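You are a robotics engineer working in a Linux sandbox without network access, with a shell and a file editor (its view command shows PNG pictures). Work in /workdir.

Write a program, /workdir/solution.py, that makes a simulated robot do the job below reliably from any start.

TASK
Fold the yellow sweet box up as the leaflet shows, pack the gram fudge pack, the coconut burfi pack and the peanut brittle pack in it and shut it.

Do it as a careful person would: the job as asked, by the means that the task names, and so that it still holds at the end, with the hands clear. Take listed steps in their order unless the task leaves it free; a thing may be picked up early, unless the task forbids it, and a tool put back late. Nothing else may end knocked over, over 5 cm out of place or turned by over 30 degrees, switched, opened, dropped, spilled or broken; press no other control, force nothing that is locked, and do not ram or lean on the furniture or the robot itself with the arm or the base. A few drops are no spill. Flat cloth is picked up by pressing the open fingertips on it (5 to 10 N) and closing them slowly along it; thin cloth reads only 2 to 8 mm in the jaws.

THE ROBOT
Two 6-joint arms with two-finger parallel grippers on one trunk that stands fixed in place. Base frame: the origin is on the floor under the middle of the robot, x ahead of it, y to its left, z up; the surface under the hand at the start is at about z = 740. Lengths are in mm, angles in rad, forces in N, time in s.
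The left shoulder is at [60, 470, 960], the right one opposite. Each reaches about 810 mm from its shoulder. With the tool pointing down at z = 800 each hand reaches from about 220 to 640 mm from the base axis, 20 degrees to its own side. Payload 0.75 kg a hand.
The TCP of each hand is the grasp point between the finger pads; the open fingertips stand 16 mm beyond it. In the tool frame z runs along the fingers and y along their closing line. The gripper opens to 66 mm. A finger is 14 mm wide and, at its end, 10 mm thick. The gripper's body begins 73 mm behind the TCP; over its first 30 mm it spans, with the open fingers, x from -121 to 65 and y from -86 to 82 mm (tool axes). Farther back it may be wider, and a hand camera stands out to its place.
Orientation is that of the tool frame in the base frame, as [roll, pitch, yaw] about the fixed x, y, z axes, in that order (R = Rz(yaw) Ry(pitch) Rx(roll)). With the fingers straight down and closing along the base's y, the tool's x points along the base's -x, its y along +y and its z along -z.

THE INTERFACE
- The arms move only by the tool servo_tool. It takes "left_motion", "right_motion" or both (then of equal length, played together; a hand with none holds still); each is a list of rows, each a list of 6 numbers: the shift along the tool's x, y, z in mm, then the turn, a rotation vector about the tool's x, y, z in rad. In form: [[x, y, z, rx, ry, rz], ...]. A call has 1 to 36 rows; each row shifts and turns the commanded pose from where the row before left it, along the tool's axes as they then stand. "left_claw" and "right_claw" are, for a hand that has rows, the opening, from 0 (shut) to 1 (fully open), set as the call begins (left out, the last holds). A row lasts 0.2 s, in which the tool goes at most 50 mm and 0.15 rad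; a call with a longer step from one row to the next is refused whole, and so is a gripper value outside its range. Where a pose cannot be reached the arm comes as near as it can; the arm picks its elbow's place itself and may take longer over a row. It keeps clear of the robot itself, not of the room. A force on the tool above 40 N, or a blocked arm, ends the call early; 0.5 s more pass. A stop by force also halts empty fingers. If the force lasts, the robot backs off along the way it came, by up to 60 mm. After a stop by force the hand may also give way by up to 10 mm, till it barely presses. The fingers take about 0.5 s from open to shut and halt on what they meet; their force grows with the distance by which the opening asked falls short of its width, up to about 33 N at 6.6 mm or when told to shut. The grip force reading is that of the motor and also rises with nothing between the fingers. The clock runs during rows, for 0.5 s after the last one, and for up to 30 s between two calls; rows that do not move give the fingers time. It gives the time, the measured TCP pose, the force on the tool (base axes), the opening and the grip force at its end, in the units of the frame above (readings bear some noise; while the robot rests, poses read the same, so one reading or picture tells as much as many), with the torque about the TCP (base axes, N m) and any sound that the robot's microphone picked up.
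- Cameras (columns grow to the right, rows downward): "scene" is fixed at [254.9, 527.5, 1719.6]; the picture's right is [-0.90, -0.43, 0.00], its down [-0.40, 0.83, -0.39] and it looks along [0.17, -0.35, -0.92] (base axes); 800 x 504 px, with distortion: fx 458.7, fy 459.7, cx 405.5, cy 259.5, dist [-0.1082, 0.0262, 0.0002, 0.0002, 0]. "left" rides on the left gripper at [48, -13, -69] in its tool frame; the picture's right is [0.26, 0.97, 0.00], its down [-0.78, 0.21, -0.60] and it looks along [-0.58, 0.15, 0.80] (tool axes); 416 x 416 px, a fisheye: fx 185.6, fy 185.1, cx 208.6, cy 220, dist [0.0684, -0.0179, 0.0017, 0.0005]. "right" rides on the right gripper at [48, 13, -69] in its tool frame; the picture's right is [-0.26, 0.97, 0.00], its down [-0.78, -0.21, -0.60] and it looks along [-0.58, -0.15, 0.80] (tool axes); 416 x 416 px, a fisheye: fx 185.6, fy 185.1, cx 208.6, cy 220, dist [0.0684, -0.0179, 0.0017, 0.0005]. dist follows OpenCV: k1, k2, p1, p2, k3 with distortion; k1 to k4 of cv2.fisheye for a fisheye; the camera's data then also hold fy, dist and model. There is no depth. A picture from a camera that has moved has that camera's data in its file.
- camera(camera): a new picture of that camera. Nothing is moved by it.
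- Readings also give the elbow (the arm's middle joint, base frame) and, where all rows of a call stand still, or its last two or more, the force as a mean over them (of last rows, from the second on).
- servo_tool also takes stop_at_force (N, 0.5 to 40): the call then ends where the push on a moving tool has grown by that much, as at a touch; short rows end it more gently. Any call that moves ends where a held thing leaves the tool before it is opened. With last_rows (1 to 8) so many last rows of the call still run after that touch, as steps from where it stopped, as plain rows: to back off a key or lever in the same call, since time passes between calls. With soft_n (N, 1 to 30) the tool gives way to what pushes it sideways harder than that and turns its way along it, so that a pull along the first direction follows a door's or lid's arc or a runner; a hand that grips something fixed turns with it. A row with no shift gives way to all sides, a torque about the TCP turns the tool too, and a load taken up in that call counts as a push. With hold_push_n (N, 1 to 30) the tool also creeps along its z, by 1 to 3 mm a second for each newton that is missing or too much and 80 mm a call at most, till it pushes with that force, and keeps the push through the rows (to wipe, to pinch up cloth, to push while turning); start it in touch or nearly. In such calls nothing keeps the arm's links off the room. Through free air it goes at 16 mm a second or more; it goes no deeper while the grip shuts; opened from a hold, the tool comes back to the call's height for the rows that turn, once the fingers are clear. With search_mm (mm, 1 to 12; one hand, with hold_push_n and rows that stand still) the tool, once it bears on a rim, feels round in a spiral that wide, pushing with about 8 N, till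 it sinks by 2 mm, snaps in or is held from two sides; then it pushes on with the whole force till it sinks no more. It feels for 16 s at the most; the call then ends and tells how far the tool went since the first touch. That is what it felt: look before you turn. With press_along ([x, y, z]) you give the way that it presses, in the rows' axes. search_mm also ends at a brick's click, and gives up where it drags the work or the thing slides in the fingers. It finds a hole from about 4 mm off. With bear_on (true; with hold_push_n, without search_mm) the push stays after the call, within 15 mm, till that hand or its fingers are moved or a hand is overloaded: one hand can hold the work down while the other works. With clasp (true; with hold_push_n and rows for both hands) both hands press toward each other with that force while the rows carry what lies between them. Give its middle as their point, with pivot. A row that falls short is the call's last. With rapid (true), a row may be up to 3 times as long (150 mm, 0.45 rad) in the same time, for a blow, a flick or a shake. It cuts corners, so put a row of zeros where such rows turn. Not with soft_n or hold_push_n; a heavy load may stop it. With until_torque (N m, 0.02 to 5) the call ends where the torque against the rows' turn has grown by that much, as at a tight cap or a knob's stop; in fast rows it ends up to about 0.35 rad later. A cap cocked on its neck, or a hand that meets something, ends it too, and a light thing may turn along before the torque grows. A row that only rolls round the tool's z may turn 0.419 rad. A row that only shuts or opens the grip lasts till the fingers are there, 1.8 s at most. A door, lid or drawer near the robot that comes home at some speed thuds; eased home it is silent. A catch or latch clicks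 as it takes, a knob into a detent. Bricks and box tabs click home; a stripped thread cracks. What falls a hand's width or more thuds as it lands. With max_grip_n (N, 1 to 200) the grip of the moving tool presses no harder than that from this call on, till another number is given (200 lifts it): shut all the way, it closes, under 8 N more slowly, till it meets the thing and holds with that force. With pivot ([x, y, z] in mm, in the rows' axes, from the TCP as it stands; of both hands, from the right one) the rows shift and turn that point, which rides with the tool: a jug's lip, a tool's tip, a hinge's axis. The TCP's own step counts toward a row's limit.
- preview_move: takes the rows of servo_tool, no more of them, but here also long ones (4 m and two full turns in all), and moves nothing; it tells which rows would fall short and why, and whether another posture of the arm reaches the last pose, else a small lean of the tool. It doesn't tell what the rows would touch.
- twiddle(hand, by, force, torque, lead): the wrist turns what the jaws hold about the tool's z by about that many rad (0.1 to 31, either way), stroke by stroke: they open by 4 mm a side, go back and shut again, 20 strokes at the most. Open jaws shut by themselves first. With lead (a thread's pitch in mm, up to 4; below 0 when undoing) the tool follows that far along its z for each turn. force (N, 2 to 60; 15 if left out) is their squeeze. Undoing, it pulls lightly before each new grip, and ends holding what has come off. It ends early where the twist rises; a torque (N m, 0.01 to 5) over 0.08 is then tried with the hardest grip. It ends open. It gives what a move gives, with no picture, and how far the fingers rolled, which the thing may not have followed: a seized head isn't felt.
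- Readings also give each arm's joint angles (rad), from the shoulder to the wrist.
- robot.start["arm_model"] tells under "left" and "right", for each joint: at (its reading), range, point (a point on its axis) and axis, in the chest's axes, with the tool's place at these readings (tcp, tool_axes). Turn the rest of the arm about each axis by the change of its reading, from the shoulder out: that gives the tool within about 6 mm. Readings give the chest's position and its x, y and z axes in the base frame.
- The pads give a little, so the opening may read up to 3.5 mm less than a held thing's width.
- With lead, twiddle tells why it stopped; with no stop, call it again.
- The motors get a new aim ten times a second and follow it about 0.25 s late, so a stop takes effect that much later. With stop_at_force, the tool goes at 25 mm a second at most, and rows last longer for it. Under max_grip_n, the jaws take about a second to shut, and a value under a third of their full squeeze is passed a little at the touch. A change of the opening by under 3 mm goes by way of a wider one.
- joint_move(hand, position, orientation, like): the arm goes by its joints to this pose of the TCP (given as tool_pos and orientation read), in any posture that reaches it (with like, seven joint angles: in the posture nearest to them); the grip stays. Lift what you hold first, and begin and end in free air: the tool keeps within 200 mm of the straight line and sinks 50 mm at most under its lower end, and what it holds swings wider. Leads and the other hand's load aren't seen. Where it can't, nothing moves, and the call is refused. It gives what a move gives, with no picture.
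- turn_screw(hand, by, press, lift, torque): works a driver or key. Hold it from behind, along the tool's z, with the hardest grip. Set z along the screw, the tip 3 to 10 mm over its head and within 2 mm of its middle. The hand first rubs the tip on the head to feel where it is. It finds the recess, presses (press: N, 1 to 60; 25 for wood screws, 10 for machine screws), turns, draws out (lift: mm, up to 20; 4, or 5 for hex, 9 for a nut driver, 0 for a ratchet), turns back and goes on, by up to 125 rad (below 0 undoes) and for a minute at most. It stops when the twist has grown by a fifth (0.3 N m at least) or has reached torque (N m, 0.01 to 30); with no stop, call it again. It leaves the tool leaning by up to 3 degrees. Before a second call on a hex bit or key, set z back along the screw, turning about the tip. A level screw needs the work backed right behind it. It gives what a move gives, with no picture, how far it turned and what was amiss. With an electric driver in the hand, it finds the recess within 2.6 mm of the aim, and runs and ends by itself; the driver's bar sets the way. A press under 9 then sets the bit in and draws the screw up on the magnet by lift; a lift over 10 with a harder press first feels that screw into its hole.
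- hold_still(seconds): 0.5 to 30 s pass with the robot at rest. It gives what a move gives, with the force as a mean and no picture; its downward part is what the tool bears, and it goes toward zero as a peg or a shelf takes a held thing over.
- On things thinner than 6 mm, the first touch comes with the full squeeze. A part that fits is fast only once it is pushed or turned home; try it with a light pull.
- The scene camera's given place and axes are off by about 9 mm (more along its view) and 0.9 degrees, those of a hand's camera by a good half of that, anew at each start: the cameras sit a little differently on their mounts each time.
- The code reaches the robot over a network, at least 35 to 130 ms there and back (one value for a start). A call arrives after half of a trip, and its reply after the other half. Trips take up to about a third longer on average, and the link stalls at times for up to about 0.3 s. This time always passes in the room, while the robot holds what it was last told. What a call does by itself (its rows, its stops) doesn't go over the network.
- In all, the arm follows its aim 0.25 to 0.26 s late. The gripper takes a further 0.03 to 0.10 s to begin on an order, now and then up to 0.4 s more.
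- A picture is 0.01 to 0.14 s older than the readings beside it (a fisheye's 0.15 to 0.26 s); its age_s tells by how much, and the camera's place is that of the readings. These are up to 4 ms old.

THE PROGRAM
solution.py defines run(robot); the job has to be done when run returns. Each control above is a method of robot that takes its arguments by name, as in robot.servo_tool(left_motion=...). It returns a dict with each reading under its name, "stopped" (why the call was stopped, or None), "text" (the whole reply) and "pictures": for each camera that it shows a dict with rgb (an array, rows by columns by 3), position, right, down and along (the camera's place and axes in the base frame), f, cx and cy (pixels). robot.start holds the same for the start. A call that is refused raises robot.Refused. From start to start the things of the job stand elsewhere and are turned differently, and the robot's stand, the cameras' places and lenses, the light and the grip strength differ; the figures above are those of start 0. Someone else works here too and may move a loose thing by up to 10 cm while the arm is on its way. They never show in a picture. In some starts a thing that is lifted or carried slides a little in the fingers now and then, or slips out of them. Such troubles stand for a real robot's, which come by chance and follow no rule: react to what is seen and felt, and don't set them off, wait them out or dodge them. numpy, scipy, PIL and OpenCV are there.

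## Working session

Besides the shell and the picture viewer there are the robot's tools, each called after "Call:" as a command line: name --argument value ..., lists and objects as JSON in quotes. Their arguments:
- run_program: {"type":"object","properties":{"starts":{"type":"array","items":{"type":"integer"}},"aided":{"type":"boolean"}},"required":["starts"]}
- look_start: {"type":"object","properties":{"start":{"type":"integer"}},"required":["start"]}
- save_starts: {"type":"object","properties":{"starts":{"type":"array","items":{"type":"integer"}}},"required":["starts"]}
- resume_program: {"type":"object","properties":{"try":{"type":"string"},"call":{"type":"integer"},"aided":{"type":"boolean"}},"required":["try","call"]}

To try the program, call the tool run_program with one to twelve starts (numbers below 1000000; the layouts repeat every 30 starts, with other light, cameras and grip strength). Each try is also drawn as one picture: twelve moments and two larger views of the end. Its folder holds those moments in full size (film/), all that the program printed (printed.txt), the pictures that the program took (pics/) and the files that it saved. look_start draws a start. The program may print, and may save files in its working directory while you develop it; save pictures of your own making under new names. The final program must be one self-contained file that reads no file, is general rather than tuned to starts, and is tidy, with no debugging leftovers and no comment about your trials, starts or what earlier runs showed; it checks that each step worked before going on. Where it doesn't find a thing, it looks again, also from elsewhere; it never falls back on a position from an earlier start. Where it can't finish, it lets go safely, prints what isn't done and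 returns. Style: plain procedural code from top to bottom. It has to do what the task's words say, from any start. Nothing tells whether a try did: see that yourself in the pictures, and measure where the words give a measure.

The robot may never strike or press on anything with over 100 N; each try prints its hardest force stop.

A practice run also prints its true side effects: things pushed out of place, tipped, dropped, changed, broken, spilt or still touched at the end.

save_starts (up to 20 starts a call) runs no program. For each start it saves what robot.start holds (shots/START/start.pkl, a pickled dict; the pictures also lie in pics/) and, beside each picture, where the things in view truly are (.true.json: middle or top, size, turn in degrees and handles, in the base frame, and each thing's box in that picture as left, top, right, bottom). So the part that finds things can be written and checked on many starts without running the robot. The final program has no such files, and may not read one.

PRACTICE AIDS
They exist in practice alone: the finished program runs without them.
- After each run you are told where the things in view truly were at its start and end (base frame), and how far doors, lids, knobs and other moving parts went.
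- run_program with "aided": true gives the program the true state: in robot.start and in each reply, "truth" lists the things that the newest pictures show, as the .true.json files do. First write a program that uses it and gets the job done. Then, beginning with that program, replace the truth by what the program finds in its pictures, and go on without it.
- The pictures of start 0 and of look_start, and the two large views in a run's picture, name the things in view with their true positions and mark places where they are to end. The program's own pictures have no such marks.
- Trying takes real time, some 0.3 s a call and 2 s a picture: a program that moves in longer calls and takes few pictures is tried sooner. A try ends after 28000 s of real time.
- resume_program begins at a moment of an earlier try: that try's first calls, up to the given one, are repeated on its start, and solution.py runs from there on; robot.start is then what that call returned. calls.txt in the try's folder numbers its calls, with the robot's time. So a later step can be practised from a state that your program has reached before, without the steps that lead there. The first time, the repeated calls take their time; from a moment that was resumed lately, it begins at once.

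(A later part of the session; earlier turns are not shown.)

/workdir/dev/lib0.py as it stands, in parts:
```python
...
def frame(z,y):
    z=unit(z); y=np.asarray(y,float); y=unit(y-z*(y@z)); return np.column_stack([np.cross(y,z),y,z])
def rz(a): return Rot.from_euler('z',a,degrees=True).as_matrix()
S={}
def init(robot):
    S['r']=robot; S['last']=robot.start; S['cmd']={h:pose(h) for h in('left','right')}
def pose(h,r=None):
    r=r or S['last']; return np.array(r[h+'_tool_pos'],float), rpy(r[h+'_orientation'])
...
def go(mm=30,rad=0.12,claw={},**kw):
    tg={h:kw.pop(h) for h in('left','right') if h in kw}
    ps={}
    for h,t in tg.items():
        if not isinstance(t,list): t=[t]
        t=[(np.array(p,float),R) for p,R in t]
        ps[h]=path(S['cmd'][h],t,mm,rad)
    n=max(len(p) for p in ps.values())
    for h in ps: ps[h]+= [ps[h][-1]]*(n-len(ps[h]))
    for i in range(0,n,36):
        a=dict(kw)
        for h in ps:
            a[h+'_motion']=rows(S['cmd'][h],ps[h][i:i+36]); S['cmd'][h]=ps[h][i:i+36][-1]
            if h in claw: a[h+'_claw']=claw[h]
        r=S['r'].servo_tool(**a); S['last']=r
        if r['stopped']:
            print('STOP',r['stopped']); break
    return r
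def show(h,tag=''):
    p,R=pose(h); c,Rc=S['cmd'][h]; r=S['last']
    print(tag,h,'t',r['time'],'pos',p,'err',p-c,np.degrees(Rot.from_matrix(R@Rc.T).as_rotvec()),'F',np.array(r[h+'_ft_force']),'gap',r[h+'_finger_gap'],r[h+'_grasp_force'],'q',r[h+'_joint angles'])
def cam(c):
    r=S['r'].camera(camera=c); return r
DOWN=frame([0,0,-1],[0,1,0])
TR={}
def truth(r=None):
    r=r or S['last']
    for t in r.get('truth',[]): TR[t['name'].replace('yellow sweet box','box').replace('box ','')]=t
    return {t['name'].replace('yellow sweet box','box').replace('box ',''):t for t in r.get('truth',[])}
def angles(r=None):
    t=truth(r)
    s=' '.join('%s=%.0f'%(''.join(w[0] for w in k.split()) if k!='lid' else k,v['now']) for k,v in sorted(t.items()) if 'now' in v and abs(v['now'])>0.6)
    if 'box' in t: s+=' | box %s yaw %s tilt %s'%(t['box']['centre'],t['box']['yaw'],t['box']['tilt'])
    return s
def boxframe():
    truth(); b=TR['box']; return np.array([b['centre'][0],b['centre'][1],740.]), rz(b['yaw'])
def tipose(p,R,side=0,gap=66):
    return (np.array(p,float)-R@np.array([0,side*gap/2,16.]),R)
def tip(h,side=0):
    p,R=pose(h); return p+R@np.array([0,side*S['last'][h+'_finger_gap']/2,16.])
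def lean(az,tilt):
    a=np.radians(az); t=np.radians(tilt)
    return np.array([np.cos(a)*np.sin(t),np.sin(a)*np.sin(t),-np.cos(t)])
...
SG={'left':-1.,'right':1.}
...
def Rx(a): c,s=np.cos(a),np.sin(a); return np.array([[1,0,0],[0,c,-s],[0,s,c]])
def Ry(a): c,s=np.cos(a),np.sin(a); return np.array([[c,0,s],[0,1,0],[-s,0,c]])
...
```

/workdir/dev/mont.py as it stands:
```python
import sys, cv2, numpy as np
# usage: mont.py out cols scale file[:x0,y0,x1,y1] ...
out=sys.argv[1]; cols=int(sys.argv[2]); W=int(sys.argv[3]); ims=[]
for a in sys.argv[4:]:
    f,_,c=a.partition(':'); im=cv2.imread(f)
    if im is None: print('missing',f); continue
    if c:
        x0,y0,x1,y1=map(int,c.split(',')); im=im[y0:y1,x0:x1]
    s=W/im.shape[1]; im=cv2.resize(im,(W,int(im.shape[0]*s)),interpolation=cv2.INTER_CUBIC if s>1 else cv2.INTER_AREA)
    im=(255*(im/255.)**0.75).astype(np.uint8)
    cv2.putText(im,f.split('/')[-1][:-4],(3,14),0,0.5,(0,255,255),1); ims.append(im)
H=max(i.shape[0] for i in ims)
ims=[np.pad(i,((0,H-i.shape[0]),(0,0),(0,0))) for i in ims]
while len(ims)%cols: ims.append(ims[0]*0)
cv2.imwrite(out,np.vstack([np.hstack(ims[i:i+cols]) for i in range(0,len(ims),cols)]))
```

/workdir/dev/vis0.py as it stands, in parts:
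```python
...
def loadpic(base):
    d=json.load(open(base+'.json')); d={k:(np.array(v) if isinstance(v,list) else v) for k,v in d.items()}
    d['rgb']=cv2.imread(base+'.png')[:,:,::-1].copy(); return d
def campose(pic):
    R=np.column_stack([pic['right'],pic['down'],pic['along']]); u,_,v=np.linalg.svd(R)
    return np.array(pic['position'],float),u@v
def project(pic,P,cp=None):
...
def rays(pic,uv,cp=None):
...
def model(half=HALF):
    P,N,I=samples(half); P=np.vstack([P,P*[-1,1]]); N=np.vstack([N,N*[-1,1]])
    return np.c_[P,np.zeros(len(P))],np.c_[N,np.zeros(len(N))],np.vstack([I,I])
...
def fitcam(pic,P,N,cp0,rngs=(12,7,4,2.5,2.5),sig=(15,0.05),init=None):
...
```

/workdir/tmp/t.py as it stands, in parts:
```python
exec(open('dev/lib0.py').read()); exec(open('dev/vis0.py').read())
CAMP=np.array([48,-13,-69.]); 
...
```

View /workdir/tmp/a.png

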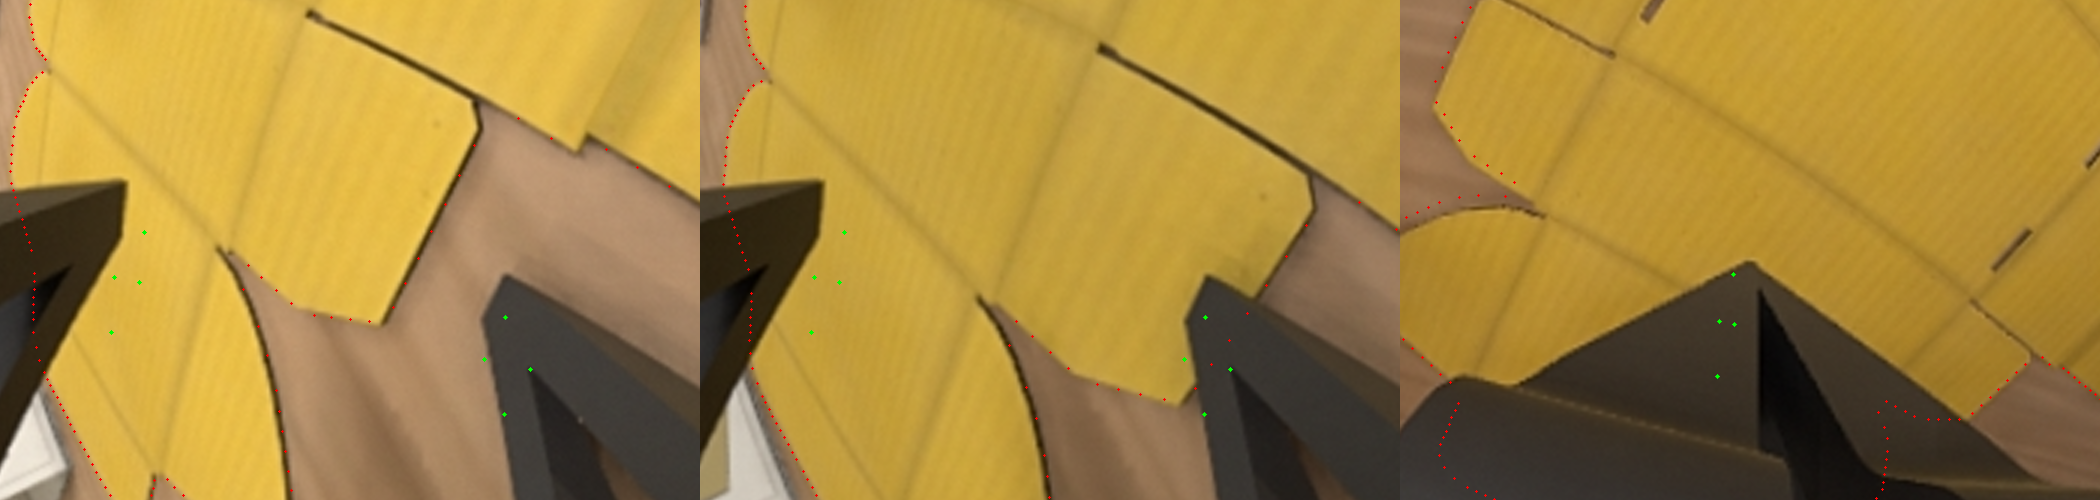

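```bash
cd /workdir; python3 - <<'E'
s=open('dev/lib0.py').read()
s=s.replace("""            print('STOP',r['stopped']); break""","""            log('STOP',r['stopped'])
            for h in ps: S['cmd'][h]=pose(h)
            break""")
s=s.replace("print(tag,h,","log(tag,h,")
s=s.replace("S={}","S={}\ndef log(*a,**k):\n    with open('log.txt','a') as f: print(*a,file=f,**k)\n")
s=s.replace("R@np.array([0,side*gap/2,16.])","R@np.array([3.5,side*gap/2,16.])").replace("R@np.array([0,side*S['last']","R@np.array([3.5,side*S['last']")
open('dev/lib0.py','w').write(s)
E
cat > dev/e2.py <<'E'
def run(robot):
    init(robot)
    go(left=([300,480,1000],DOWN),right=([300,-100,1000],DOWN))
    truth(cam('scene'))
    c,B=boxframe(); W=lambda x,y,z: c+B@np.array([x,y,z])
    Rr=frame(lean(67,45),[-1,0.4,0])
    go(right=tipose(W(70,0,60),Rr),claw={'right':0}); show('right')
    go(right=tipose(W(70,0,-30),Rr),mm=10); show('right')
    Rl=frame(lean(-71,52),[0,0,-1])
    go(left=tipose(W(-165,97,80),Rl,1)); show('left')
    go(left=tipose(W(-165,97,15),Rl,1)); show('left')
    dn=[float(x) for x in Rl.T@[0,0,-1]]
    r=go(left=[tipose(W(-165,97,15),Rl,1)]*8,hold_push_n=3,press_along=dn); log(r['text']); show('left')
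    cam('left')
    for x in range(-160,-110,5):
        r=go(left=tipose(W(x,97,15),Rl,1),mm=3,hold_push_n=3,press_along=dn); log(x,B.T@(tip('left',1)-c),r['left_ft_force'],tip('right'),r['right_ft_force'],angles())
        if x in(-145,-135): cam('left')
    cam('left'); log(angles(cam('scene')))
E
cat dev/lib0.py dev/e2.py > solution.py
```

```text
(no output)
```

Call:
run_program --starts '[28]' --aided true

```text
start 28: the program ran to its end; ended at 25 s after 22 calls; force stops 0; side effects: sweet box is still touched; sweet box left back ear is still touched; picture: runs/006_start28/film.png
truly, at the start (base frame, mm): yellow sweet box middle [342.0, 204.0, 741.0], turned -71.0 degrees; gram fudge pack middle [558.0, -57.0, 753.0], turned 117.0 degrees; yellow sweet box inside top [345.0, 205.0, 742.0], turned -71.0 degrees; coconut burfi pack middle [489.0, -88.0, 753.0], turned 112.0 degrees; peanut brittle pack middle [421.0, -119.0, 753.0], turned 116.0 degrees; yellow sweet box right inner wall middle [410.0, 5.0, 741.0], turned to 0.0 degrees (shut 90.0, open 0.0); yellow sweet box right wall top middle [398.0, 41.0, 741.0], turned to 0.0 degrees (shut 90.0, open 0.0); yellow sweet box right front ear middle [290.0, 58.0, 741.0], turned to -0.0 degrees (shut 90.0, open 0.0); yellow sweet box right outer wall middle [385.0, 78.0, 741.0], turned to 0.0 degrees (shut 90.0, open 0.0); small steel tray middle [489.0, -88.0, 744.0], turned 115.0 degrees; yellow sweet box back wall middle [434.0, 236.0, 741.0], turned to -0.0 degrees (shut 90.0, open 0.0); yellow sweet box right back ear middle [472.0, 120.0, 741.0], turned to 0.0 degrees (shut 90.0, open 0.0); yellow sweet box front wall middle [250.0, 172.0, 741.0], turned to 0.0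 degrees (shut 90.0, open 0.0); yellow sweet box left outer wall middle [298.0, 330.0, 741.0], turned to -0.0 degrees (shut 90.0, open 0.0); yellow sweet box left back ear middle [393.0, 351.0, 741.0], turned to 0.0 degrees (shut 90.0, open 0.0); yellow sweet box left front ear middle [211.0, 288.0, 741.0], turned to -0.0 degrees (shut 90.0, open 0.0)
truly, at the end (base frame, mm): yellow sweet box middle [346.0, 206.0, 741.0], turned -73.0 degrees; gram fudge pack middle [558.0, -57.0, 753.0], turned 117.0 degrees; yellow sweet box inside top [350.0, 207.0, 742.0], turned -73.0 degrees; coconut burfi pack middle [489.0, -88.0, 753.0], turned 112.0 degrees; peanut brittle pack middle [421.0, -119.0, 753.0], turned 116.0 degrees; yellow sweet box left back ear middle [402.0, 351.0, 741.0], turned to -0.0 degrees (shut 90.0, open 0.0); yellow sweet box right outer wall middle [386.0, 78.0, 741.0], turned to 0.0 degrees (shut 90.0, open 0.0); yellow sweet box left outer wall middle [307.0, 333.0, 741.0], turned to 0.1 degrees (shut 90.0, open 0.0); yellow sweet box left lid wing middle [498.0, 373.0, 741.0], turned to 0.1 degrees (shut 90.0, open 0.0); yellow sweet box right wall top middle [397.0, 41.0, 741.0], turned to -0.0 degrees (shut 90.0, open 0.0); yellow sweet box right front ear middle [291.0, 61.0, 741.0], turned to 0.1 degrees (shut 90.0, open 0.0); yellow sweet box front wall middle [253.0, 177.0, 741.0], turned to 0.2 degrees (shut 90.0, open 0.0); yellow sweet box right back ear middle [474.0, 118.0, 741.0], turned to 0.1 degrees (shut 90.0, open 0.0); yellow sweet box left wall top middle [295.0, 371.0, 741.0], turned to -0.1 degrees (shut 90.0, open 0.0); yellow sweet box back wall middle [440.0, 235.0, 741.0], turned to 0.0 degrees (shut 90.0, open 0.0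); yellow sweet box left inner wall middle [284.0, 407.0, 741.0], turned to -0.0 degrees (shut 90.0, open 0.0)
truly, parts that move: yellow sweet box right inner wall turns from 90 (shut) to 0 (open) degrees: 0 at the start, 0 to 0 on the way, 0 at the end; yellow sweet box right wall top turns from 90 (shut) to 0 (open) degrees: 0 at the start, 0 to 0 on the way, -0 at the end; yellow sweet box right front ear turns from 90 (shut) to 0 (open) degrees: -0 at the start, -0 to 0.1 on the way, 0.1 at the end; yellow sweet box right outer wall turns from 90 (shut) to 0 (open) degrees: 0 at the start, 0 to 0 on the way, 0 at the end; yellow sweet box back wall turns from 90 (shut) to 0 (open) degrees: -0 at the start, -0 to -0 on the way, 0 at the end; yellow sweet box right back ear turns from 90 (shut) to 0 (open) degrees: 0 at the start, 0 to 0.1 on the way, 0.1 at the end; yellow sweet box front wall turns from 90 (shut) to 0 (open) degrees: 0 at the start, 0 to 0.2 on the way, 0.2 at the end; yellow sweet box left outer wall turns from 90 (shut) to 0 (open) degrees: -0 at the start, -0 to 0.1 on the way, 0.1 at the end
```

```bash
cd /workdir; d=$(ls -d runs/* | tail -1); ls $d; cut -c1-250 $d/log.txt | grep -v '^right_\|^chest\|elbow\|moment'; cd $d/pics;  python3 /workdir/dev/mont.py /workdir/tmp/a.png 4 400 $(ls *left.png | tail -4 | sed 's/$/:150,80,400,330/')
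```

```text
calls.txt
film
film.png
log.txt
pics
printed.txt
solution.py
 right t 6.0 pos [359.  127.1 816.4] err [-2.3 -2.6  2.6] [-0.4 -0.3  0.2] F [ -8.7 -11.3   3.5] gap 0.0 24.1 q [1.091, 0.869, 0.0, 1.223, 0.195, 0.276, -0.267]
 right t 8.3 pos [367.3 141.1 757.2] err [ 6.  11.4 33.4] [ 2.9 -1.7 -0.1] F [-7.1 -9.3 20.2] gap 0.0 24.0 q [1.089, 1.038, 0.0, 1.138, 0.401, 0.134, -0.471]
 left t 10.8 pos [387.6 382.7 860.1] err [ 1.8 -2.7  4.2] [-0.1 -0.9 -0.2] F [1.9 0.  2.8] gap 65.8 0.2 q [-0.222, 0.23, 0.0, 2.367, 1.278, 0.965, -0.911]
 left t 12.0 pos [383.5 380.8 795.1] err [-2.3 -4.6  4.2] [-0.9 -0.2 -0. ] F [-5.8 -0.1  4.8] gap 65.8 0.0 q [-0.222, 0.466, 0.0, 2.368, 1.445, 0.927, -1.183]
time: 14.3
left_tool_pos: [384.2, 380.8, 786.1]
left_orientation: [-2.216, -0.002, -2.808]
left_ft_force: [-9.7, 0.9, 12.7]
left_mean force: [-6.26, 0.02, 6.64]
left_finger_gap: 65.5
left_grasp_force: 0.1
left_joint angles: [-0.223, 0.501, 0.0, 2.361, 1.466, 0.923, -1.216]
left joints allow a turn about the tool's z of: [1.745, -4.189]
 left t 14.3 pos [384.2 380.8 786.1] err [-1.6 -4.6 -4.8] [-1.  -0.2  0.1] F [-9.7  0.9 12.7] gap 65.5 0.1 q [-0.223, 0.501, 0.0, 2.361, 1.466, 0.923, -1.216]
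-160 [-160.3   94.1   10.3] [-9.9, 10.0, 11.9] [372.3 151.2 743.6] [-4.0, -4.8, 16.9]  | box [344.0, 208.0, 741.0] yaw -71.0 tilt 0
-155 [-158.9   94.8   10.1] [-14.3, 14.0, 13.9] [372.4 151.2 743.6] [-4.5, -4.7, 16.7]  | box [344.0, 208.0, 741.0] yaw -71.0 tilt 0
-150 [-146.9   91.8   10.6] [-4.0, -0.1, 2.1] [372.1 151.4 743.7] [-4.9, -4.8, 15.1]  | box [344.0, 208.0, 741.0] yaw -71.0 tilt 0
-145 [-141.3   94.    11.3] [-6.3, 0.7, 5.1] [372.1 151.4 743.7] [-3.9, -4.3, 15.8]  | box [344.0, 208.0, 741.0] yaw -71.0 tilt 0
-140 [-140.1   94.9   10.3] [-13.0, 8.7, 14.8] [372.3 151.4 743.6] [-2.6, -3.0, 15.3]  | box [344.0, 208.0, 741.0] yaw -71.0 tilt 0
-135 [-140.    95.2    9.9] [-13.8, 15.3, 12.8] [372.5 151.3 743.6] [-1.7, -3.5, 15.7]  | box [344.0, 208.0, 741.0] yaw -71.0 tilt 0
-130 [-139.2   95.6   10. ] [-14.1, 21.1, 12.3] [373.1 151.2 743.7] [-2.8, -3.7, 16.3]  | box [344.0, 208.0, 741.0] yaw -71.0 tilt 0
-125 [-127.    97.4   12.7] [-3.2, 5.9, 4.2] [373.8 151.  743.9] [-2.4, -3.8, 16.6]  | box [346.0, 206.0, 741.0] yaw -73.0 tilt 0
-120 [-117.1   94.5   13.1] [-5.2, 1.0, 5.0] [373.7 151.1 743.9] [-2.9, -3.4, 15.4]  | box [346.0, 206.0, 741.0] yaw -73.0 tilt 0
-115 [-114.7   95.7   11.5] [-9.7, 5.5, 11.0] [374.  151.  743.8] [-1.5, -3.6, 15.4]  | box [346.0, 206.0, 741.0] yaw -73.0 tilt 0
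 | box [346.0, 206.0, 741.0] yaw -73.0 tilt 0
```

View /workdir/tmp/a.png

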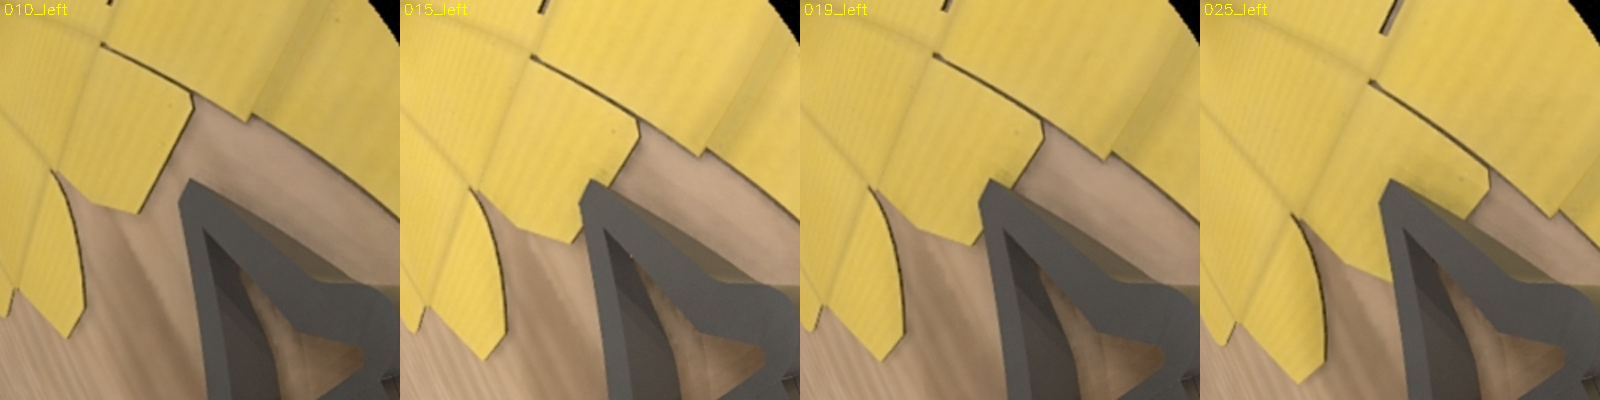

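```bash
cd /workdir; cat > tmp/t.py <<'E'
exec(open('dev/lib0.py').read()); exec(open('dev/vis0.py').read())
ims=[]
for i in [0,1,2,28]:
  s=pickle.load(open(f'shots/{i}/start.pkl','rb'))
  for h in('left','right'):
    pic=s['pictures'][h]; p,R=pose(h,s); c,Rc=campose(pic); CP,CR=R.T@(c-p),R.T@Rc
    print(i,h,pic['f'],pic['cx'],pic['cy'],pic['dist'].tolist(),CP,np.round(CR[0],3).tolist())
    im=cv2.resize((255*(pic['rgb']/255)**0.6).astype(np.uint8),None,fx=3,fy=3,interpolation=cv2.INTER_CUBIC)
    for x in(-1.8,8.6):
      for y in(-33,33):
          u=project(pic,np.array([x,y,16]),(CP,CR)); cv2.circle(im,tuple((u*3+1).astype(int)),2,(0,255,0),-1)
    ims.append(im[450:800,250:1000])
cv2.imwrite('tmp/a.png',np.vstack([np.hstack(ims[i:i+2]) for i in range(0,8,2)])[:,:,::-1])
E
python3 tmp/t.py
```

```text
0 left 185.6 208.6 220.0 [0.0684, -0.0179, 0.0017, 0.0005] [ 47.7 -12.4 -69. ] [0.256, -0.776, -0.576]
0 right 185.6 208.6 220.0 [0.0684, -0.0179, 0.0017, 0.0005] [ 47.   13.5 -69.8] [-0.256, -0.776, -0.576]
1 left 185.6 208.6 220.0 [0.0684, -0.0179, 0.0017, 0.0005] [ 47.7 -13.  -68.6] [0.254, -0.777, -0.577]
1 right 185.6 208.6 220.0 [0.0684, -0.0179, 0.0017, 0.0005] [ 47.   11.9 -69.9] [-0.257, -0.776, -0.576]
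2 left 185.6 208.6 220.0 [0.0684, -0.0179, 0.0017, 0.0005] [ 47.8 -12.8 -68.5] [0.256, -0.776, -0.577]
2 right 185.6 208.6 220.0 [0.0684, -0.0179, 0.0017, 0.0005] [ 46.9  11.9 -69.8] [-0.256, -0.775, -0.577]
28 left 185.6 208.6 220.0 [0.0684, -0.0179, 0.0017, 0.0005] [ 47.5 -13.  -68.7] [0.257, -0.777, -0.575]
28 right 185.6 208.6 220.0 [0.0684, -0.0179, 0.0017, 0.0005] [ 46.9  12.8 -69.6] [-0.256, -0.776, -0.576]
```

View /workdir/tmp/a.png

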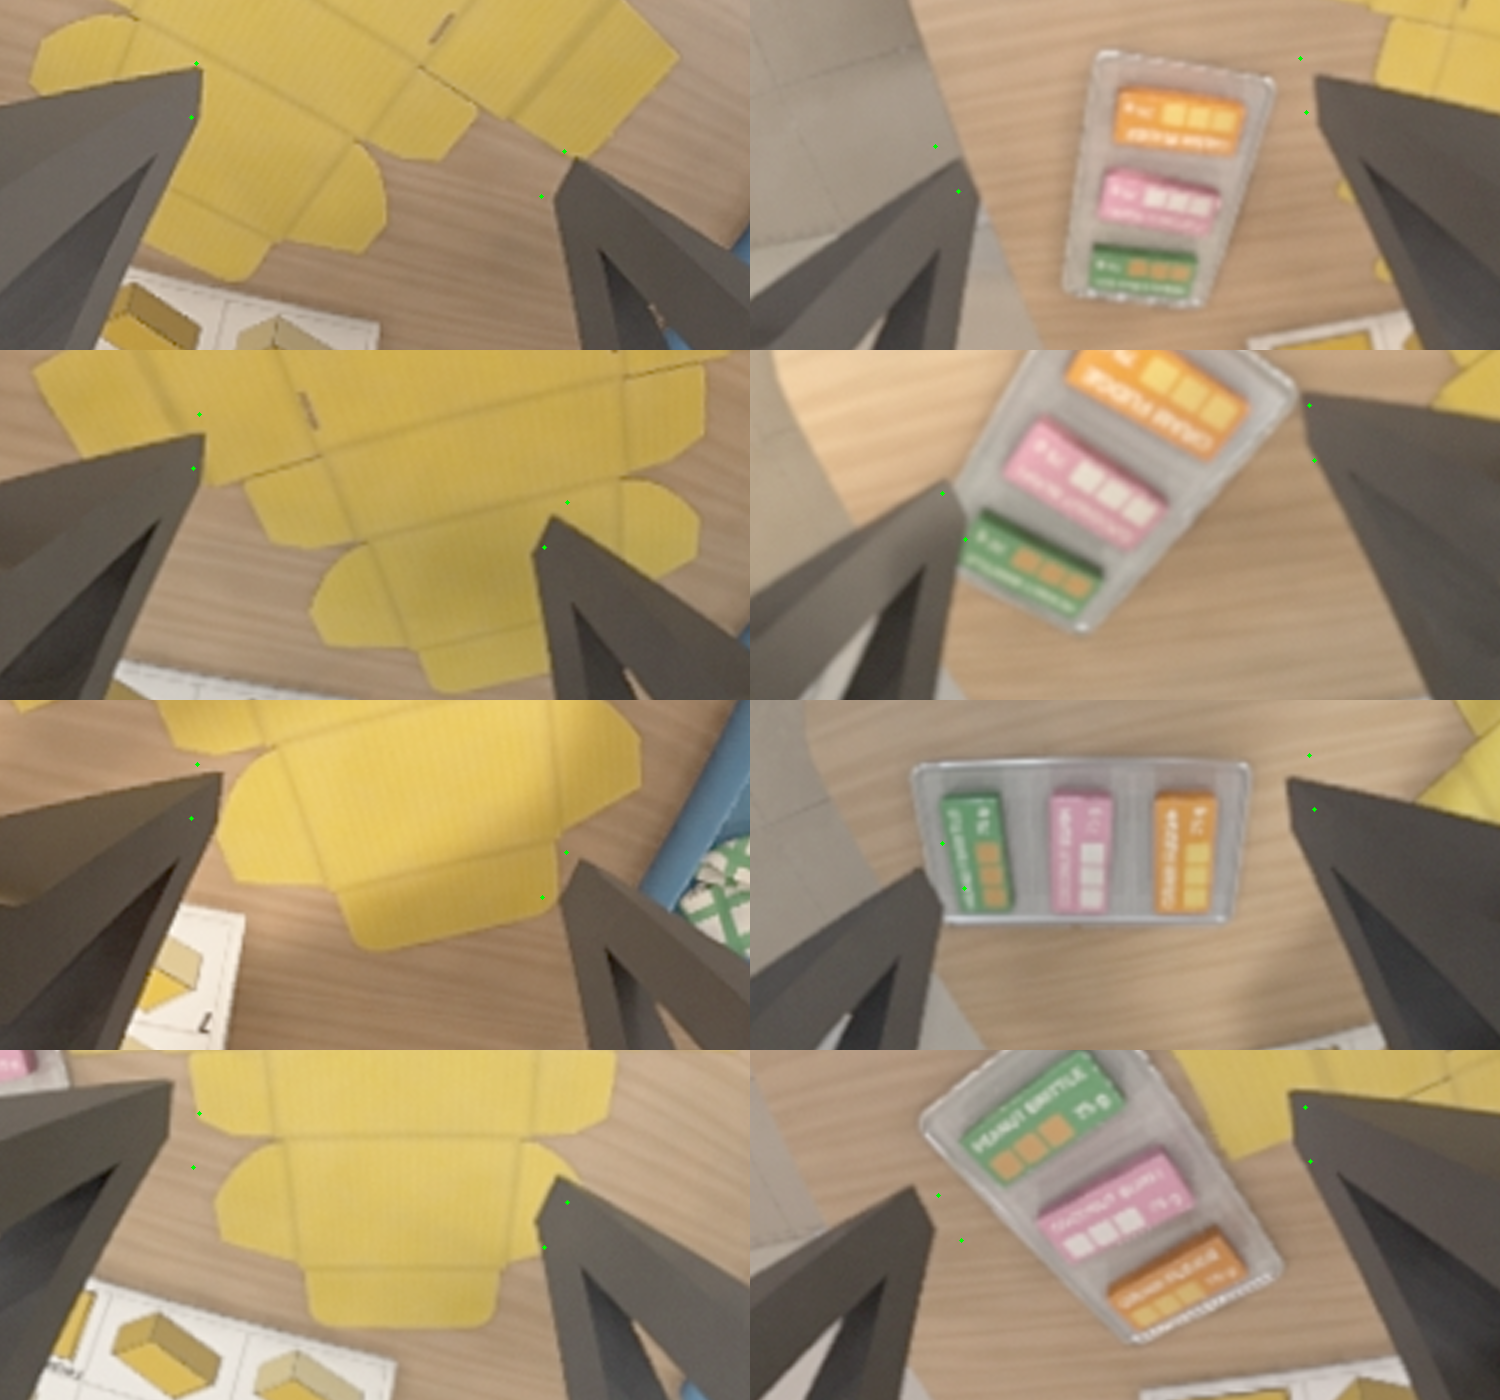

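```bash
cd /workdir; cat >> dev/vis0.py <<'E'
MOUNT={'left':(np.array([47.7,-12.8,-68.7]),np.array([[0.256,-0.776,-0.576],[0.967,0.206,0.152],[0.0,-0.596,0.803]])),
 'right':(np.array([47.0,12.6,-69.7]),np.array([[-0.256,-0.776,-0.576],[0.967,-0.206,-0.152],[0.0,-0.596,0.803]]))}
for h in MOUNT: MOUNT[h]=(MOUNT[h][0],Rot.from_matrix(MOUNT[h][1]).as_matrix())
FG=np.array([8.2,-1.4,0.3,0.3,0.3])
def finger_pts(gap,g=FG):
    P=[];T=[];C=[]
    for s in(-1,1):
        A=np.array([g[0],s*gap/2,16]);Bp=np.array([g[1],s*gap/2,16]); d1=np.array([-g[2],0,-1]); d2=np.array([g[3],s*g[4],-1])
        for t in np.linspace(0.2,0.8,6): P.append(A+(Bp-A)*t); T.append(Bp-A); C.append([3,s*(gap/2+2),0])
        for t in np.linspace(3,30,12): P.append(Bp+d1*t); T.append(d1); C.append([3,s*(gap/2+3),16-t])
        for t in np.linspace(3,30,12): P.append(A+d2*t); T.append(d2); C.append([3,s*(gap/2+3),16-t])
    return np.array(P),np.array(T)*0.05,np.array(C)
def fit_mount(pic,h,gap,g=FG):
    lum=np.log(cv2.GaussianBlur(pic['rgb'][...,0].astype(np.float32),(0,0),0.7)+25); lin=np.exp(lum)
    P,T,C=finger_pts(gap,g); c0,R0=MOUNT[h]
    uv=project(pic,P,(c0,R0)); t=project(pic,P+T,(c0,R0))-uv; n=np.c_[t[:,1],-t[:,0]]; n/=np.linalg.norm(n,axis=1,keepdims=True)
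    n*=np.sign(((uv-project(pic,C,(c0,R0)))*n).sum(1))[:,None]
    at=lambda im,u:map_coordinates(im,[u[...,1],u[...,0]],order=1)
    G=np.stack(np.meshgrid(*[np.arange(-9,9.1,1.)]*3),-1).reshape(-1,3)
    u=project(pic,P[None]-G[:,None],(c0,R0)); sc=np.clip(at(lum,u+2*n)-at(lum,u-2*n),-0.5,0.5).mean(1); x=np.r_[G[sc.argmax()],0,0,0]
    f=lambda x:(c0+x[:3],Rot.from_rotvec(x[3:]*0.006).as_matrix()@R0)
    for rng in(4,2,2):
        uv=project(pic,P,f(x)); s=np.arange(-rng-1,rng+1.01,0.25); v=at(lin,uv[:,None]+n[:,None]*s[None,:,None]); d=v[:,8:]-v[:,:-8]
        w=np.maximum(d-0.5*d.max(1,keepdims=True),0)+1e-9; e=uv+n*((w*s[4:-4]).sum(1)/w.sum(1))[:,None]; ok=d.max(1)>12
        r=least_squares(lambda x:np.r_[((project(pic,P,f(x))-e)*n).sum(1)*ok,x[:3]/15,x[3:]],x,loss='cauchy',f_scale=0.5); x=r.x
    return f(x),e,n,ok,r.fun[:-6],x
E
cat > tmp/t.py <<'E'
exec(open('dev/lib0.py').read()); exec(open('dev/vis0.py').read())
np.set_printoptions(precision=3)
D=[(pickle.load(open(f'shots/{i}/start.pkl','rb')),h) for i in range(30) for h in('left','right')]
print('gaps',np.mean([s[h+'_finger_gap'] for s,h in D]),np.std([s[h+'_finger_gap'] for s,h in D]))
g=np.array([8.2,-1.4,0.3,0.3,0.4])
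for it in range(4):
    out=[fit_mount(s['pictures'][h],h,66,g) for s,h in D]
    X=np.array([o[5] for o in out]); print(X[::2].mean(0),X[1::2].mean(0),X.std(0),np.median([np.median(abs(o[4])) for o in out]))
    def res(gg):
        r=[];P=finger_pts(66,gg[:5])[0]
        for (s,h),o in zip(D,out): r.append(((project(s['pictures'][h],P,(o[0][0]+gg[5:]*[1,1 if h=='left' else -1,1],o[0][1]))-o[1])*o[2]).sum(1)*o[3])
        return np.r_[np.concatenate(r),30*(gg[0]+gg[1]-6.8)]
    r=least_squares(res,np.r_[g,0,0,0],loss='cauchy',f_scale=0.7); g=r.x[:5]; print(r.x)
print(X[56:58],[round(np.median(abs(o[4])),2) for o in out])
E
python3 tmp/t.py
```

```text
gaps 65.97166666666666 0.1330309070187145
[ 3.305  0.447  1.228 -0.302 -5.607 -0.012] [  4.844   0.704   3.43   -0.134 -10.497   0.477] [5.229 3.266 4.089 0.819 6.14  0.958] 0.21079603109943595
[ 8.218 -1.418  0.186  0.297  0.391  0.183  0.09  -0.427]
[ 4.94   0.769  2.132  0.808 -9.679 -0.108] [  5.289   0.421   3.132  -0.625 -11.251   0.406] [4.231 3.103 5.233 1.87  3.637 0.975] 0.1878966907967728
[ 8.478 -1.678  0.129  0.296  0.373  0.294  0.09  -0.183]
[  6.008   2.051   1.907   2.351 -10.924   0.886] [  5.866  -1.623   2.64   -3.38  -11.394  -1.296] [3.833 2.965 4.542 3.524 1.009 1.598] 0.11642784660713829
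[ 8.601 -1.801  0.109  0.302  0.334  0.12   0.029 -0.093]
[  5.931   2.954   1.44    3.617 -10.304   1.548] [  5.78   -2.455   2.188  -4.577 -10.772  -1.886] [3.73  3.379 4.647 4.502 1.17  2.107] 0.08985217899495976
[ 8.622 -1.822  0.107  0.308  0.304  0.012  0.006 -0.021]
[[  0.054   5.709   3.202   1.948 -11.302   0.132]
 [  1.127  -1.281   3.029  -6.258 -10.679  -2.599]] [np.float64(0.1), np.float64(0.12), np.float64(0.09), np.float64(0.15), np.float64(0.12), np.float64(0.1), np.float64(0.08), np.float64(0.07), np.float64(0.08), np.float64(0.09), np.float64(0.09), np.float64(0.07), np.float64(0.08), np.float64(0.09), np.float64(0.11), np.float64(0.07), np.float64(0.13), np.float64(0.1), np.float64(0.09), np.float64(0.07), np.float64(0.06), np.float64(0.09), np.float64(0.15), np.float64(0.09), np.float64(0.09), np.float64(0.13), np.float64(0.12), np.float64(0.09), np.float64(0.1), np.float64(0.08), np.float64(0.09), np.float64(0.08), np.float64(0.08), np.float64(0.12), np.float64(0.1), np.float64(0.09), np.float64(0.15), np.float64(0.07), np.float64(0.09), np.float64(0.09), np.float64(0.09), np.float64(0.09), np.float64(0.11), np.float64(0.09), np.float64(0.08), np.float64(0.11), np.float64(0.08), np.float64(0.07), np.float64(0.08), np.float64(0.07), np.float64(0.05), np.float64(0.07), np.float64(0.08), np.float64(0.06), np.float64(0.11), np.float64(0.07), np.float64(0.12), np.float64(0.1), np.float64(0.09), np.float64(0.1)]
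```

```bash
cd /workdir; sed -i 's/x\[:3\]\/15,x\[3:\]\]/x[:3]\/15,x[3:]*8]/' dev/vis0.py; cat > tmp/t0.py <<'E'
exec(open('dev/lib0.py').read()); exec(open('dev/vis0.py').read())
pic=loadpic('runs/003_start0/pics/004_left'); cp=MOUNT['left']
for nm,s,pts in [('far',1,[(528,391),(516,416),(535,545),(557,690),(547,449),(583,690),(690,520)]),('near',-1,[(289,333),(288,360),(225,510),(160,672),(254,393),(150,655)])]:
    d=rays(pic,np.array(pts)*0.52-0.24,cp); c=cp[0]+[1.5,-1.5,1]; print(nm,c+d*((s*33-c[1])/d[:,1])[:,None])
n1=np.cross(*rays(pic,np.array([(289,333),(40,388)])*0.52,cp)); n2=np.cross(*rays(pic,np.array([(528,391),(680,522)])*0.52,cp))
print(np.linalg.solve([[n1[0],-n1[1]],[n2[0],n2[1]]],[n1[2],n2[2]]).tolist())
E
python3 tmp/t0.py;
```

```text
far [[  9.6  33.   15.7]
 [  1.   33.   15.1]
 [ -9.   33.  -22.8]
 [-13.6  33.  -55. ]
 [  6.4  33.   -5.9]
 [ -6.2  33.  -57.2]
 [ 26.4  33.  -44.2]]
near [[ 10.9 -33.   13.4]
 [  2.  -33.   15.6]
 [ -5.4 -33.  -29.4]
 [ -3.8 -33.  -59.9]
 [  8.9 -33.  -11.7]
 [  1.6 -33.  -59. ]]
[-4.384034842460763, 12.248178214171666]
```

```bash
cd /workdir; python3 - <<'E'
s=open('dev/vis0.py').read()
s=s.replace("FG=np.array([8.2,-1.4,0.3,0.3,0.3])","FG=np.array([8.2,-1.4,0.2,0.2,0.3,0.3])")
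s=s.replace("def finger_pts(gap,g=FG):","def finger_pts(h,gap,g=FG):")
s=s.replace("d1=np.array([-g[2],0,-1]); d2=np.array([g[3],s*g[4],-1])","k=int(s*SG[h]>0); d1=np.array([-g[2+k],0,-1]); d2=np.array([g[4+k],s*0.35,-1])")
s=s.replace("finger_pts(gap,g)","finger_pts(h,gap,g)").replace("np.linspace(3,30,12)","np.linspace(2,18,10)")
open('dev/vis0.py','w').write(s)
s=open('tmp/t.py').read()
s=s.replace("g=np.array([8.2,-1.4,0.3,0.3,0.4])","g=np.array([8.2,-1.4,0.2,0.2,0.3,0.3])")
s=s.replace("r=[];P=finger_pts(66,gg[:5])[0]","r=[];PP={h:finger_pts(h,66,gg[:6])[0] for h in SG}").replace("project(s['pictures'][h],P,","project(s['pictures'][h],PP[h],").replace("gg[5:]","gg[6:]").replace("r.x[:5]","r.x[:6]").replace("[round(np.median(abs(o[4])),2) for o in out]","max([round(np.median(abs(o[4])),2) for o in out])")
open('tmp/t.py','w').write(s)
E
python3 tmp/t.py
```

```text
gaps 65.97166666666666 0.1330309070187145
[ 0.806  0.537 -0.811  0.008 -0.003 -0.011] [ 0.378  0.55  -0.032 -0.009 -0.003  0.012] [3.849 3.096 4.744 0.012 0.001 0.017] 0.27092650884900066
[ 8.534 -1.734  0.211  0.088  0.225  0.249 -0.217 -0.152 -0.174]
[ 0.619  0.375 -1.015  0.001 -0.     0.029] [ 0.168  0.721 -0.177 -0.069 -0.001  0.11 ] [3.825 3.142 4.758 0.258 0.001 0.548] 0.14925593528171635
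[ 8.564 -1.764  0.21   0.098  0.218  0.244 -0.044  0.014  0.018]
[ 0.568  0.358 -1.007  0.001  0.    -0.051] [ 0.139  0.671 -0.162 -0.071 -0.     0.021] [3.838 3.096 4.746 0.262 0.001 0.453] 0.13748222007965114
[ 8.565 -1.765  0.211  0.099  0.218  0.244 -0.003 -0.    -0.004]
[ 0.565  0.358 -1.007  0.001  0.    -0.05 ] [ 0.136  0.67  -0.163 -0.07  -0.     0.019] [3.838 3.095 4.745 0.26  0.001 0.452] 0.13471779811311016
[ 8.565 -1.765  0.211  0.099  0.218  0.244 -0.    -0.    -0.004]
[[-5.438  4.496  0.495  0.001 -0.001 -0.01 ]
 [-4.574  2.878  1.352 -0.004  0.     0.003]] 0.39
```

```bash
cd /workdir; sed -i 's/FG=np.array(\[8.2,-1.4,0.2,0.2,0.3,0.3\])/FG=np.array([8.56,-1.76,0.211,0.099,0.218,0.244])/' dev/vis0.py
cat > dev/e3.py <<'E'
def run(robot):
    init(robot)
    go(left=([350,380,1000],DOWN),right=([300,-100,1000],DOWN))
    truth(cam('scene'))
    c,B=boxframe(); W=lambda x,y,z: c+B@np.array([x,y,z])
    out=[]
    R0=frame([0,0,-1],-B[:,0])
    for ax,ay,cl in [(0,0,1),(10,0,1),(20,0,1),(32,0,1),(44,0,1),(55,0,1),(20,20,1),(20,-20,1),(20,35,1),(20,-30,1),(0,0,0),(20,0,0),(38,0,0)]:
        Rl=R0@Rx(np.radians(ax))@Ry(np.radians(ay)); g=66*cl
        x0=-175 if ax or not cl else -165
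        x0=-180
        if cl and not ax: Rl=rz(-90)@Rl; g=0; 
        y0=110
        go(left=tipose(W(x0,y0,30),Rl,1,g),claw={'left':cl})
        go(left=tipose(W(x0,y0,16),Rl,1,g))
        dn=[float(x) for x in Rl.T@[0,0,-1]]
        r=go(left=[tipose(W(x0,y0,16),Rl,1,g)]*10,hold_push_n=3,press_along=dn)
        r2=robot.hold_still(seconds=0.5)
        pic=cam('left')['pictures']['left']; truth(r)
        out.append((ax,ay,cl,pic,TR['box'],pose('left',r2),r2['left_ft_force']))
        S['cmd']['left']=pose('left')
        p,R=pose('left'); go(left=(p+[0,0,25],R))
    pickle.dump(out,open('out.pkl','wb'))
E
cat dev/lib0.py dev/e3.py > solution.py
cat > tmp/t.py <<'E'
exec(open('dev/lib0.py').read()); exec(open('dev/vis0.py').read())
import glob
d=sorted(glob.glob('runs/*'))[-1]
s=pickle.load(open('shots/28/start.pkl','rb')); CP,CR=fit_mount(s['pictures']['left'],'left',66)[0]
P,N,I=model(); np.set_printoptions(precision=2)
for ax,ay,cl,pic,b,(p,R),F in pickle.load(open(d+'/out.pkl','rb')):
    c=np.array(b['centre'])+[0,0,0.5]; B=rz(b['yaw']); cp0=(p+R@CP,R@CR)
    k=(P[:,0]<100)
    cp,e,ok,res=fitcam(pic,c+P[k]@B.T,N[k]@B.T,cp0,rngs=(20,12,7,4,2.5,2.5))
    Rt=cp[1]@CR.T; pt=cp[0]-Rt@CP; g=33*cl
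    print(ax,ay,cl,ok.sum(),round(np.median(abs(res)),2),'down',-Rt[2],'tip h',np.array([(pt+Rt@[x,g,16])[2]-740 for x in(-1.76,8.56)]),'read',round((p+R@[3.4,g,16])[2]-740,1),F,'dR',np.degrees(Rot.from_matrix(Rt@R.T).as_rotvec()))
E
```

```text
(no output)
```

Call:
run_program --starts '[28]' --aided true

```text
start 28: the program ran to its end; ended at 97 s after 80 calls; force stops 0; side effects: none; picture: runs/007_start28/film.png
truly, at the start (base frame, mm): yellow sweet box middle [342.0, 204.0, 741.0], turned -71.0 degrees; gram fudge pack middle [558.0, -57.0, 753.0], turned 117.0 degrees; yellow sweet box inside top [345.0, 205.0, 742.0], turned -71.0 degrees; coconut burfi pack middle [489.0, -88.0, 753.0], turned 112.0 degrees; peanut brittle pack middle [421.0, -119.0, 753.0], turned 116.0 degrees; yellow sweet box right inner wall middle [410.0, 5.0, 741.0], turned to 0.0 degrees (shut 90.0, open 0.0); yellow sweet box right wall top middle [398.0, 41.0, 741.0], turned to 0.0 degrees (shut 90.0, open 0.0); yellow sweet box right front ear middle [290.0, 58.0, 741.0], turned to -0.0 degrees (shut 90.0, open 0.0); yellow sweet box right outer wall middle [385.0, 78.0, 741.0], turned to 0.0 degrees (shut 90.0, open 0.0); small steel tray middle [489.0, -88.0, 744.0], turned 115.0 degrees; yellow sweet box back wall middle [434.0, 236.0, 741.0], turned to -0.0 degrees (shut 90.0, open 0.0); yellow sweet box right back ear middle [472.0, 120.0, 741.0], turned to 0.0 degrees (shut 90.0, open 0.0); yellow sweet box front wall middle [250.0, 172.0, 741.0], turned to 0.0 degrees (shut 90.0, open 0.0); yellow sweet box left outer wall middle [298.0, 330.0, 741.0], turned to -0.0 degrees (shut 90.0, open 0.0); yellow sweet box left back ear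 middle [393.0, 351.0, 741.0], turned to 0.0 degrees (shut 90.0, open 0.0); yellow sweet box left front ear middle [211.0, 288.0, 741.0], turned to -0.0 degrees (shut 90.0, open 0.0)
truly, at the end (base frame, mm): yellow sweet box middle [342.0, 204.0, 741.0], turned -71.0 degrees; gram fudge pack middle [558.0, -57.0, 753.0], turned 117.0 degrees; yellow sweet box inside top [345.0, 205.0, 742.0], turned -71.0 degrees; coconut burfi pack middle [489.0, -88.0, 753.0], turned 112.0 degrees; peanut brittle pack middle [421.0, -119.0, 753.0], turned 116.0 degrees; yellow sweet box left back ear middle [393.0, 351.0, 741.0], turned to 0.0 degrees (shut 90.0, open 0.0); yellow sweet box left lid wing middle [488.0, 376.0, 741.0], turned to 0.0 degrees (shut 90.0, open 0.0); yellow sweet box left inner wall middle [273.0, 404.0, 741.0], turned to 0.0 degrees (shut 90.0, open 0.0); yellow sweet box left wall top middle [285.0, 367.0, 741.0], turned to 0.0 degrees (shut 90.0, open 0.0); yellow sweet box left outer wall middle [298.0, 330.0, 741.0], turned to -0.0 degrees (shut 90.0, open 0.0); yellow sweet box back wall middle [434.0, 236.0, 741.0], turned to -0.0 degrees (shut 90.0, open 0.0); yellow sweet box lid middle [525.0, 267.0, 741.0], turned to -0.0 degrees (shut 90.0, open 0.0); yellow sweet box left front ear middle [211.0, 288.0, 741.0], turned to -0.0 degrees (shut 90.0, open 0.0); yellow sweet box tuck flap middle [612.0, 298.0, 741.0], turned to -0.0 degrees (shut 90.0, open 0.0); yellow sweet box front wall middle [250.0, 172.0, 741.0], turned to 0.0 degrees (shut 90.0, open 0.0); yellow sweet box right inner wall middle [410.0, 5.0, 741.0], turned to 0.0 degrees (shut 90.0, open 0.0)
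truly, parts that move: yellow sweet box right inner wall turns from 90 (shut) to 0 (open) degrees: 0 at the start, 0 to 0 on the way, 0 at the end; yellow sweet box right wall top turns from 90 (shut) to 0 (open) degrees: 0 at the start, 0 to 0 on the way, 0 at the end; yellow sweet box right front ear turns from 90 (shut) to 0 (open) degrees: -0 at the start, -0 to -0 on the way, -0 at the end; yellow sweet box right outer wall turns from 90 (shut) to 0 (open) degrees: 0 at the start, 0 to 0 on the way, 0 at the end; yellow sweet box back wall turns from 90 (shut) to 0 (open) degrees: -0 at the start, -0 to -0 on the way, -0 at the end; yellow sweet box right back ear turns from 90 (shut) to 0 (open) degrees: 0 at the start, 0 to 0 on the way, 0 at the end; yellow sweet box front wall turns from 90 (shut) to 0 (open) degrees: 0 at the start, 0 to 0 on the way, 0 at the end; yellow sweet box left outer wall turns from 90 (shut) to 0 (open) degrees: -0 at the start, -0 to -0 on the way, -0 at the end
```

```bash
cd /workdir; python3 tmp/t.py
```

```text
0 0 1 61 0.12 down [ 0.04 -0.02  1.  ] tip h [7.38 7.01] read 5.6 [-2.1, -0.4, 4.2] dR [-0.99 -1.24  4.25]
10 0 1 71 0.22 down [0.01 0.19 0.98] tip h [4.58 4.47] read 3.7 [1.6, 0.0, 3.9] dR [-0.84 -0.87  4.76]
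20 0 1 68 0.18 down [-0.    0.36  0.93] tip h [3.7  3.72] read 3.4 [1.2, -0.4, 3.0] dR [-0.71 -0.25  4.86]
32 0 1 72 0.16 down [-0.01  0.53  0.85] tip h [5.13 5.25] read 5.2 [-3.8, 0.8, 11.4] dR [-0.25  0.86  4.8 ]
44 0 1 76 0.18 down [-0.04  0.69  0.72] tip h [6.99 7.38] read 8.1 [-1.2, -0.4, 5.2] dR [-0.16  1.8   4.35]
55 0 1 86 0.24 down [-0.04  0.81  0.59] tip h [8.73 9.16] read 10.3 [-6.0, 0.2, 10.0] dR [0.31 2.35 3.83]
20 20 1 80 0.19 down [-0.32  0.34  0.89] tip h [4.75 8.01] read 6.5 [-7.9, 1.7, 10.2] dR [-0.08 -0.3   4.72]
20 -20 1 69 0.21 down [0.3  0.34 0.89] tip h [5.66 2.6 ] read 5.4 [-4.6, 0.1, 14.0] dR [-0.51  2.03  4.63]
20 35 1 99 0.27 down [-0.54  0.33  0.77] tip h [ 5.27 10.85] read 9.5 [-9.5, -1.0, 6.8] dR [ 0.36 -0.48  4.4 ]
20 -30 1 69 0.28 down [0.32 0.34 0.88] tip h [5.29 1.99] read 6.5 [-4.1, 1.9, 15.7] dR [-0.86  2.24  4.59]
0 0 0 44 0.19 down [0.3  0.32 0.9 ] tip h [19.64 16.5 ] read 20.8 [-6.0, 2.0, 4.1] dR [-0.28  1.79  4.78]
20 0 0 43 0.19 down [-0.01  0.36  0.93] tip h [4.49 4.61] read 3.3 [-4.5, -0.1, 4.2] dR [-0.49  0.53  4.67]
38 0 0 36 0.27 down [-0.02  0.61  0.8 ] tip h [5.02 5.24] read 6.8 [-9.7, 1.7, 14.2] dR [0.06 1.64 4.33]
```

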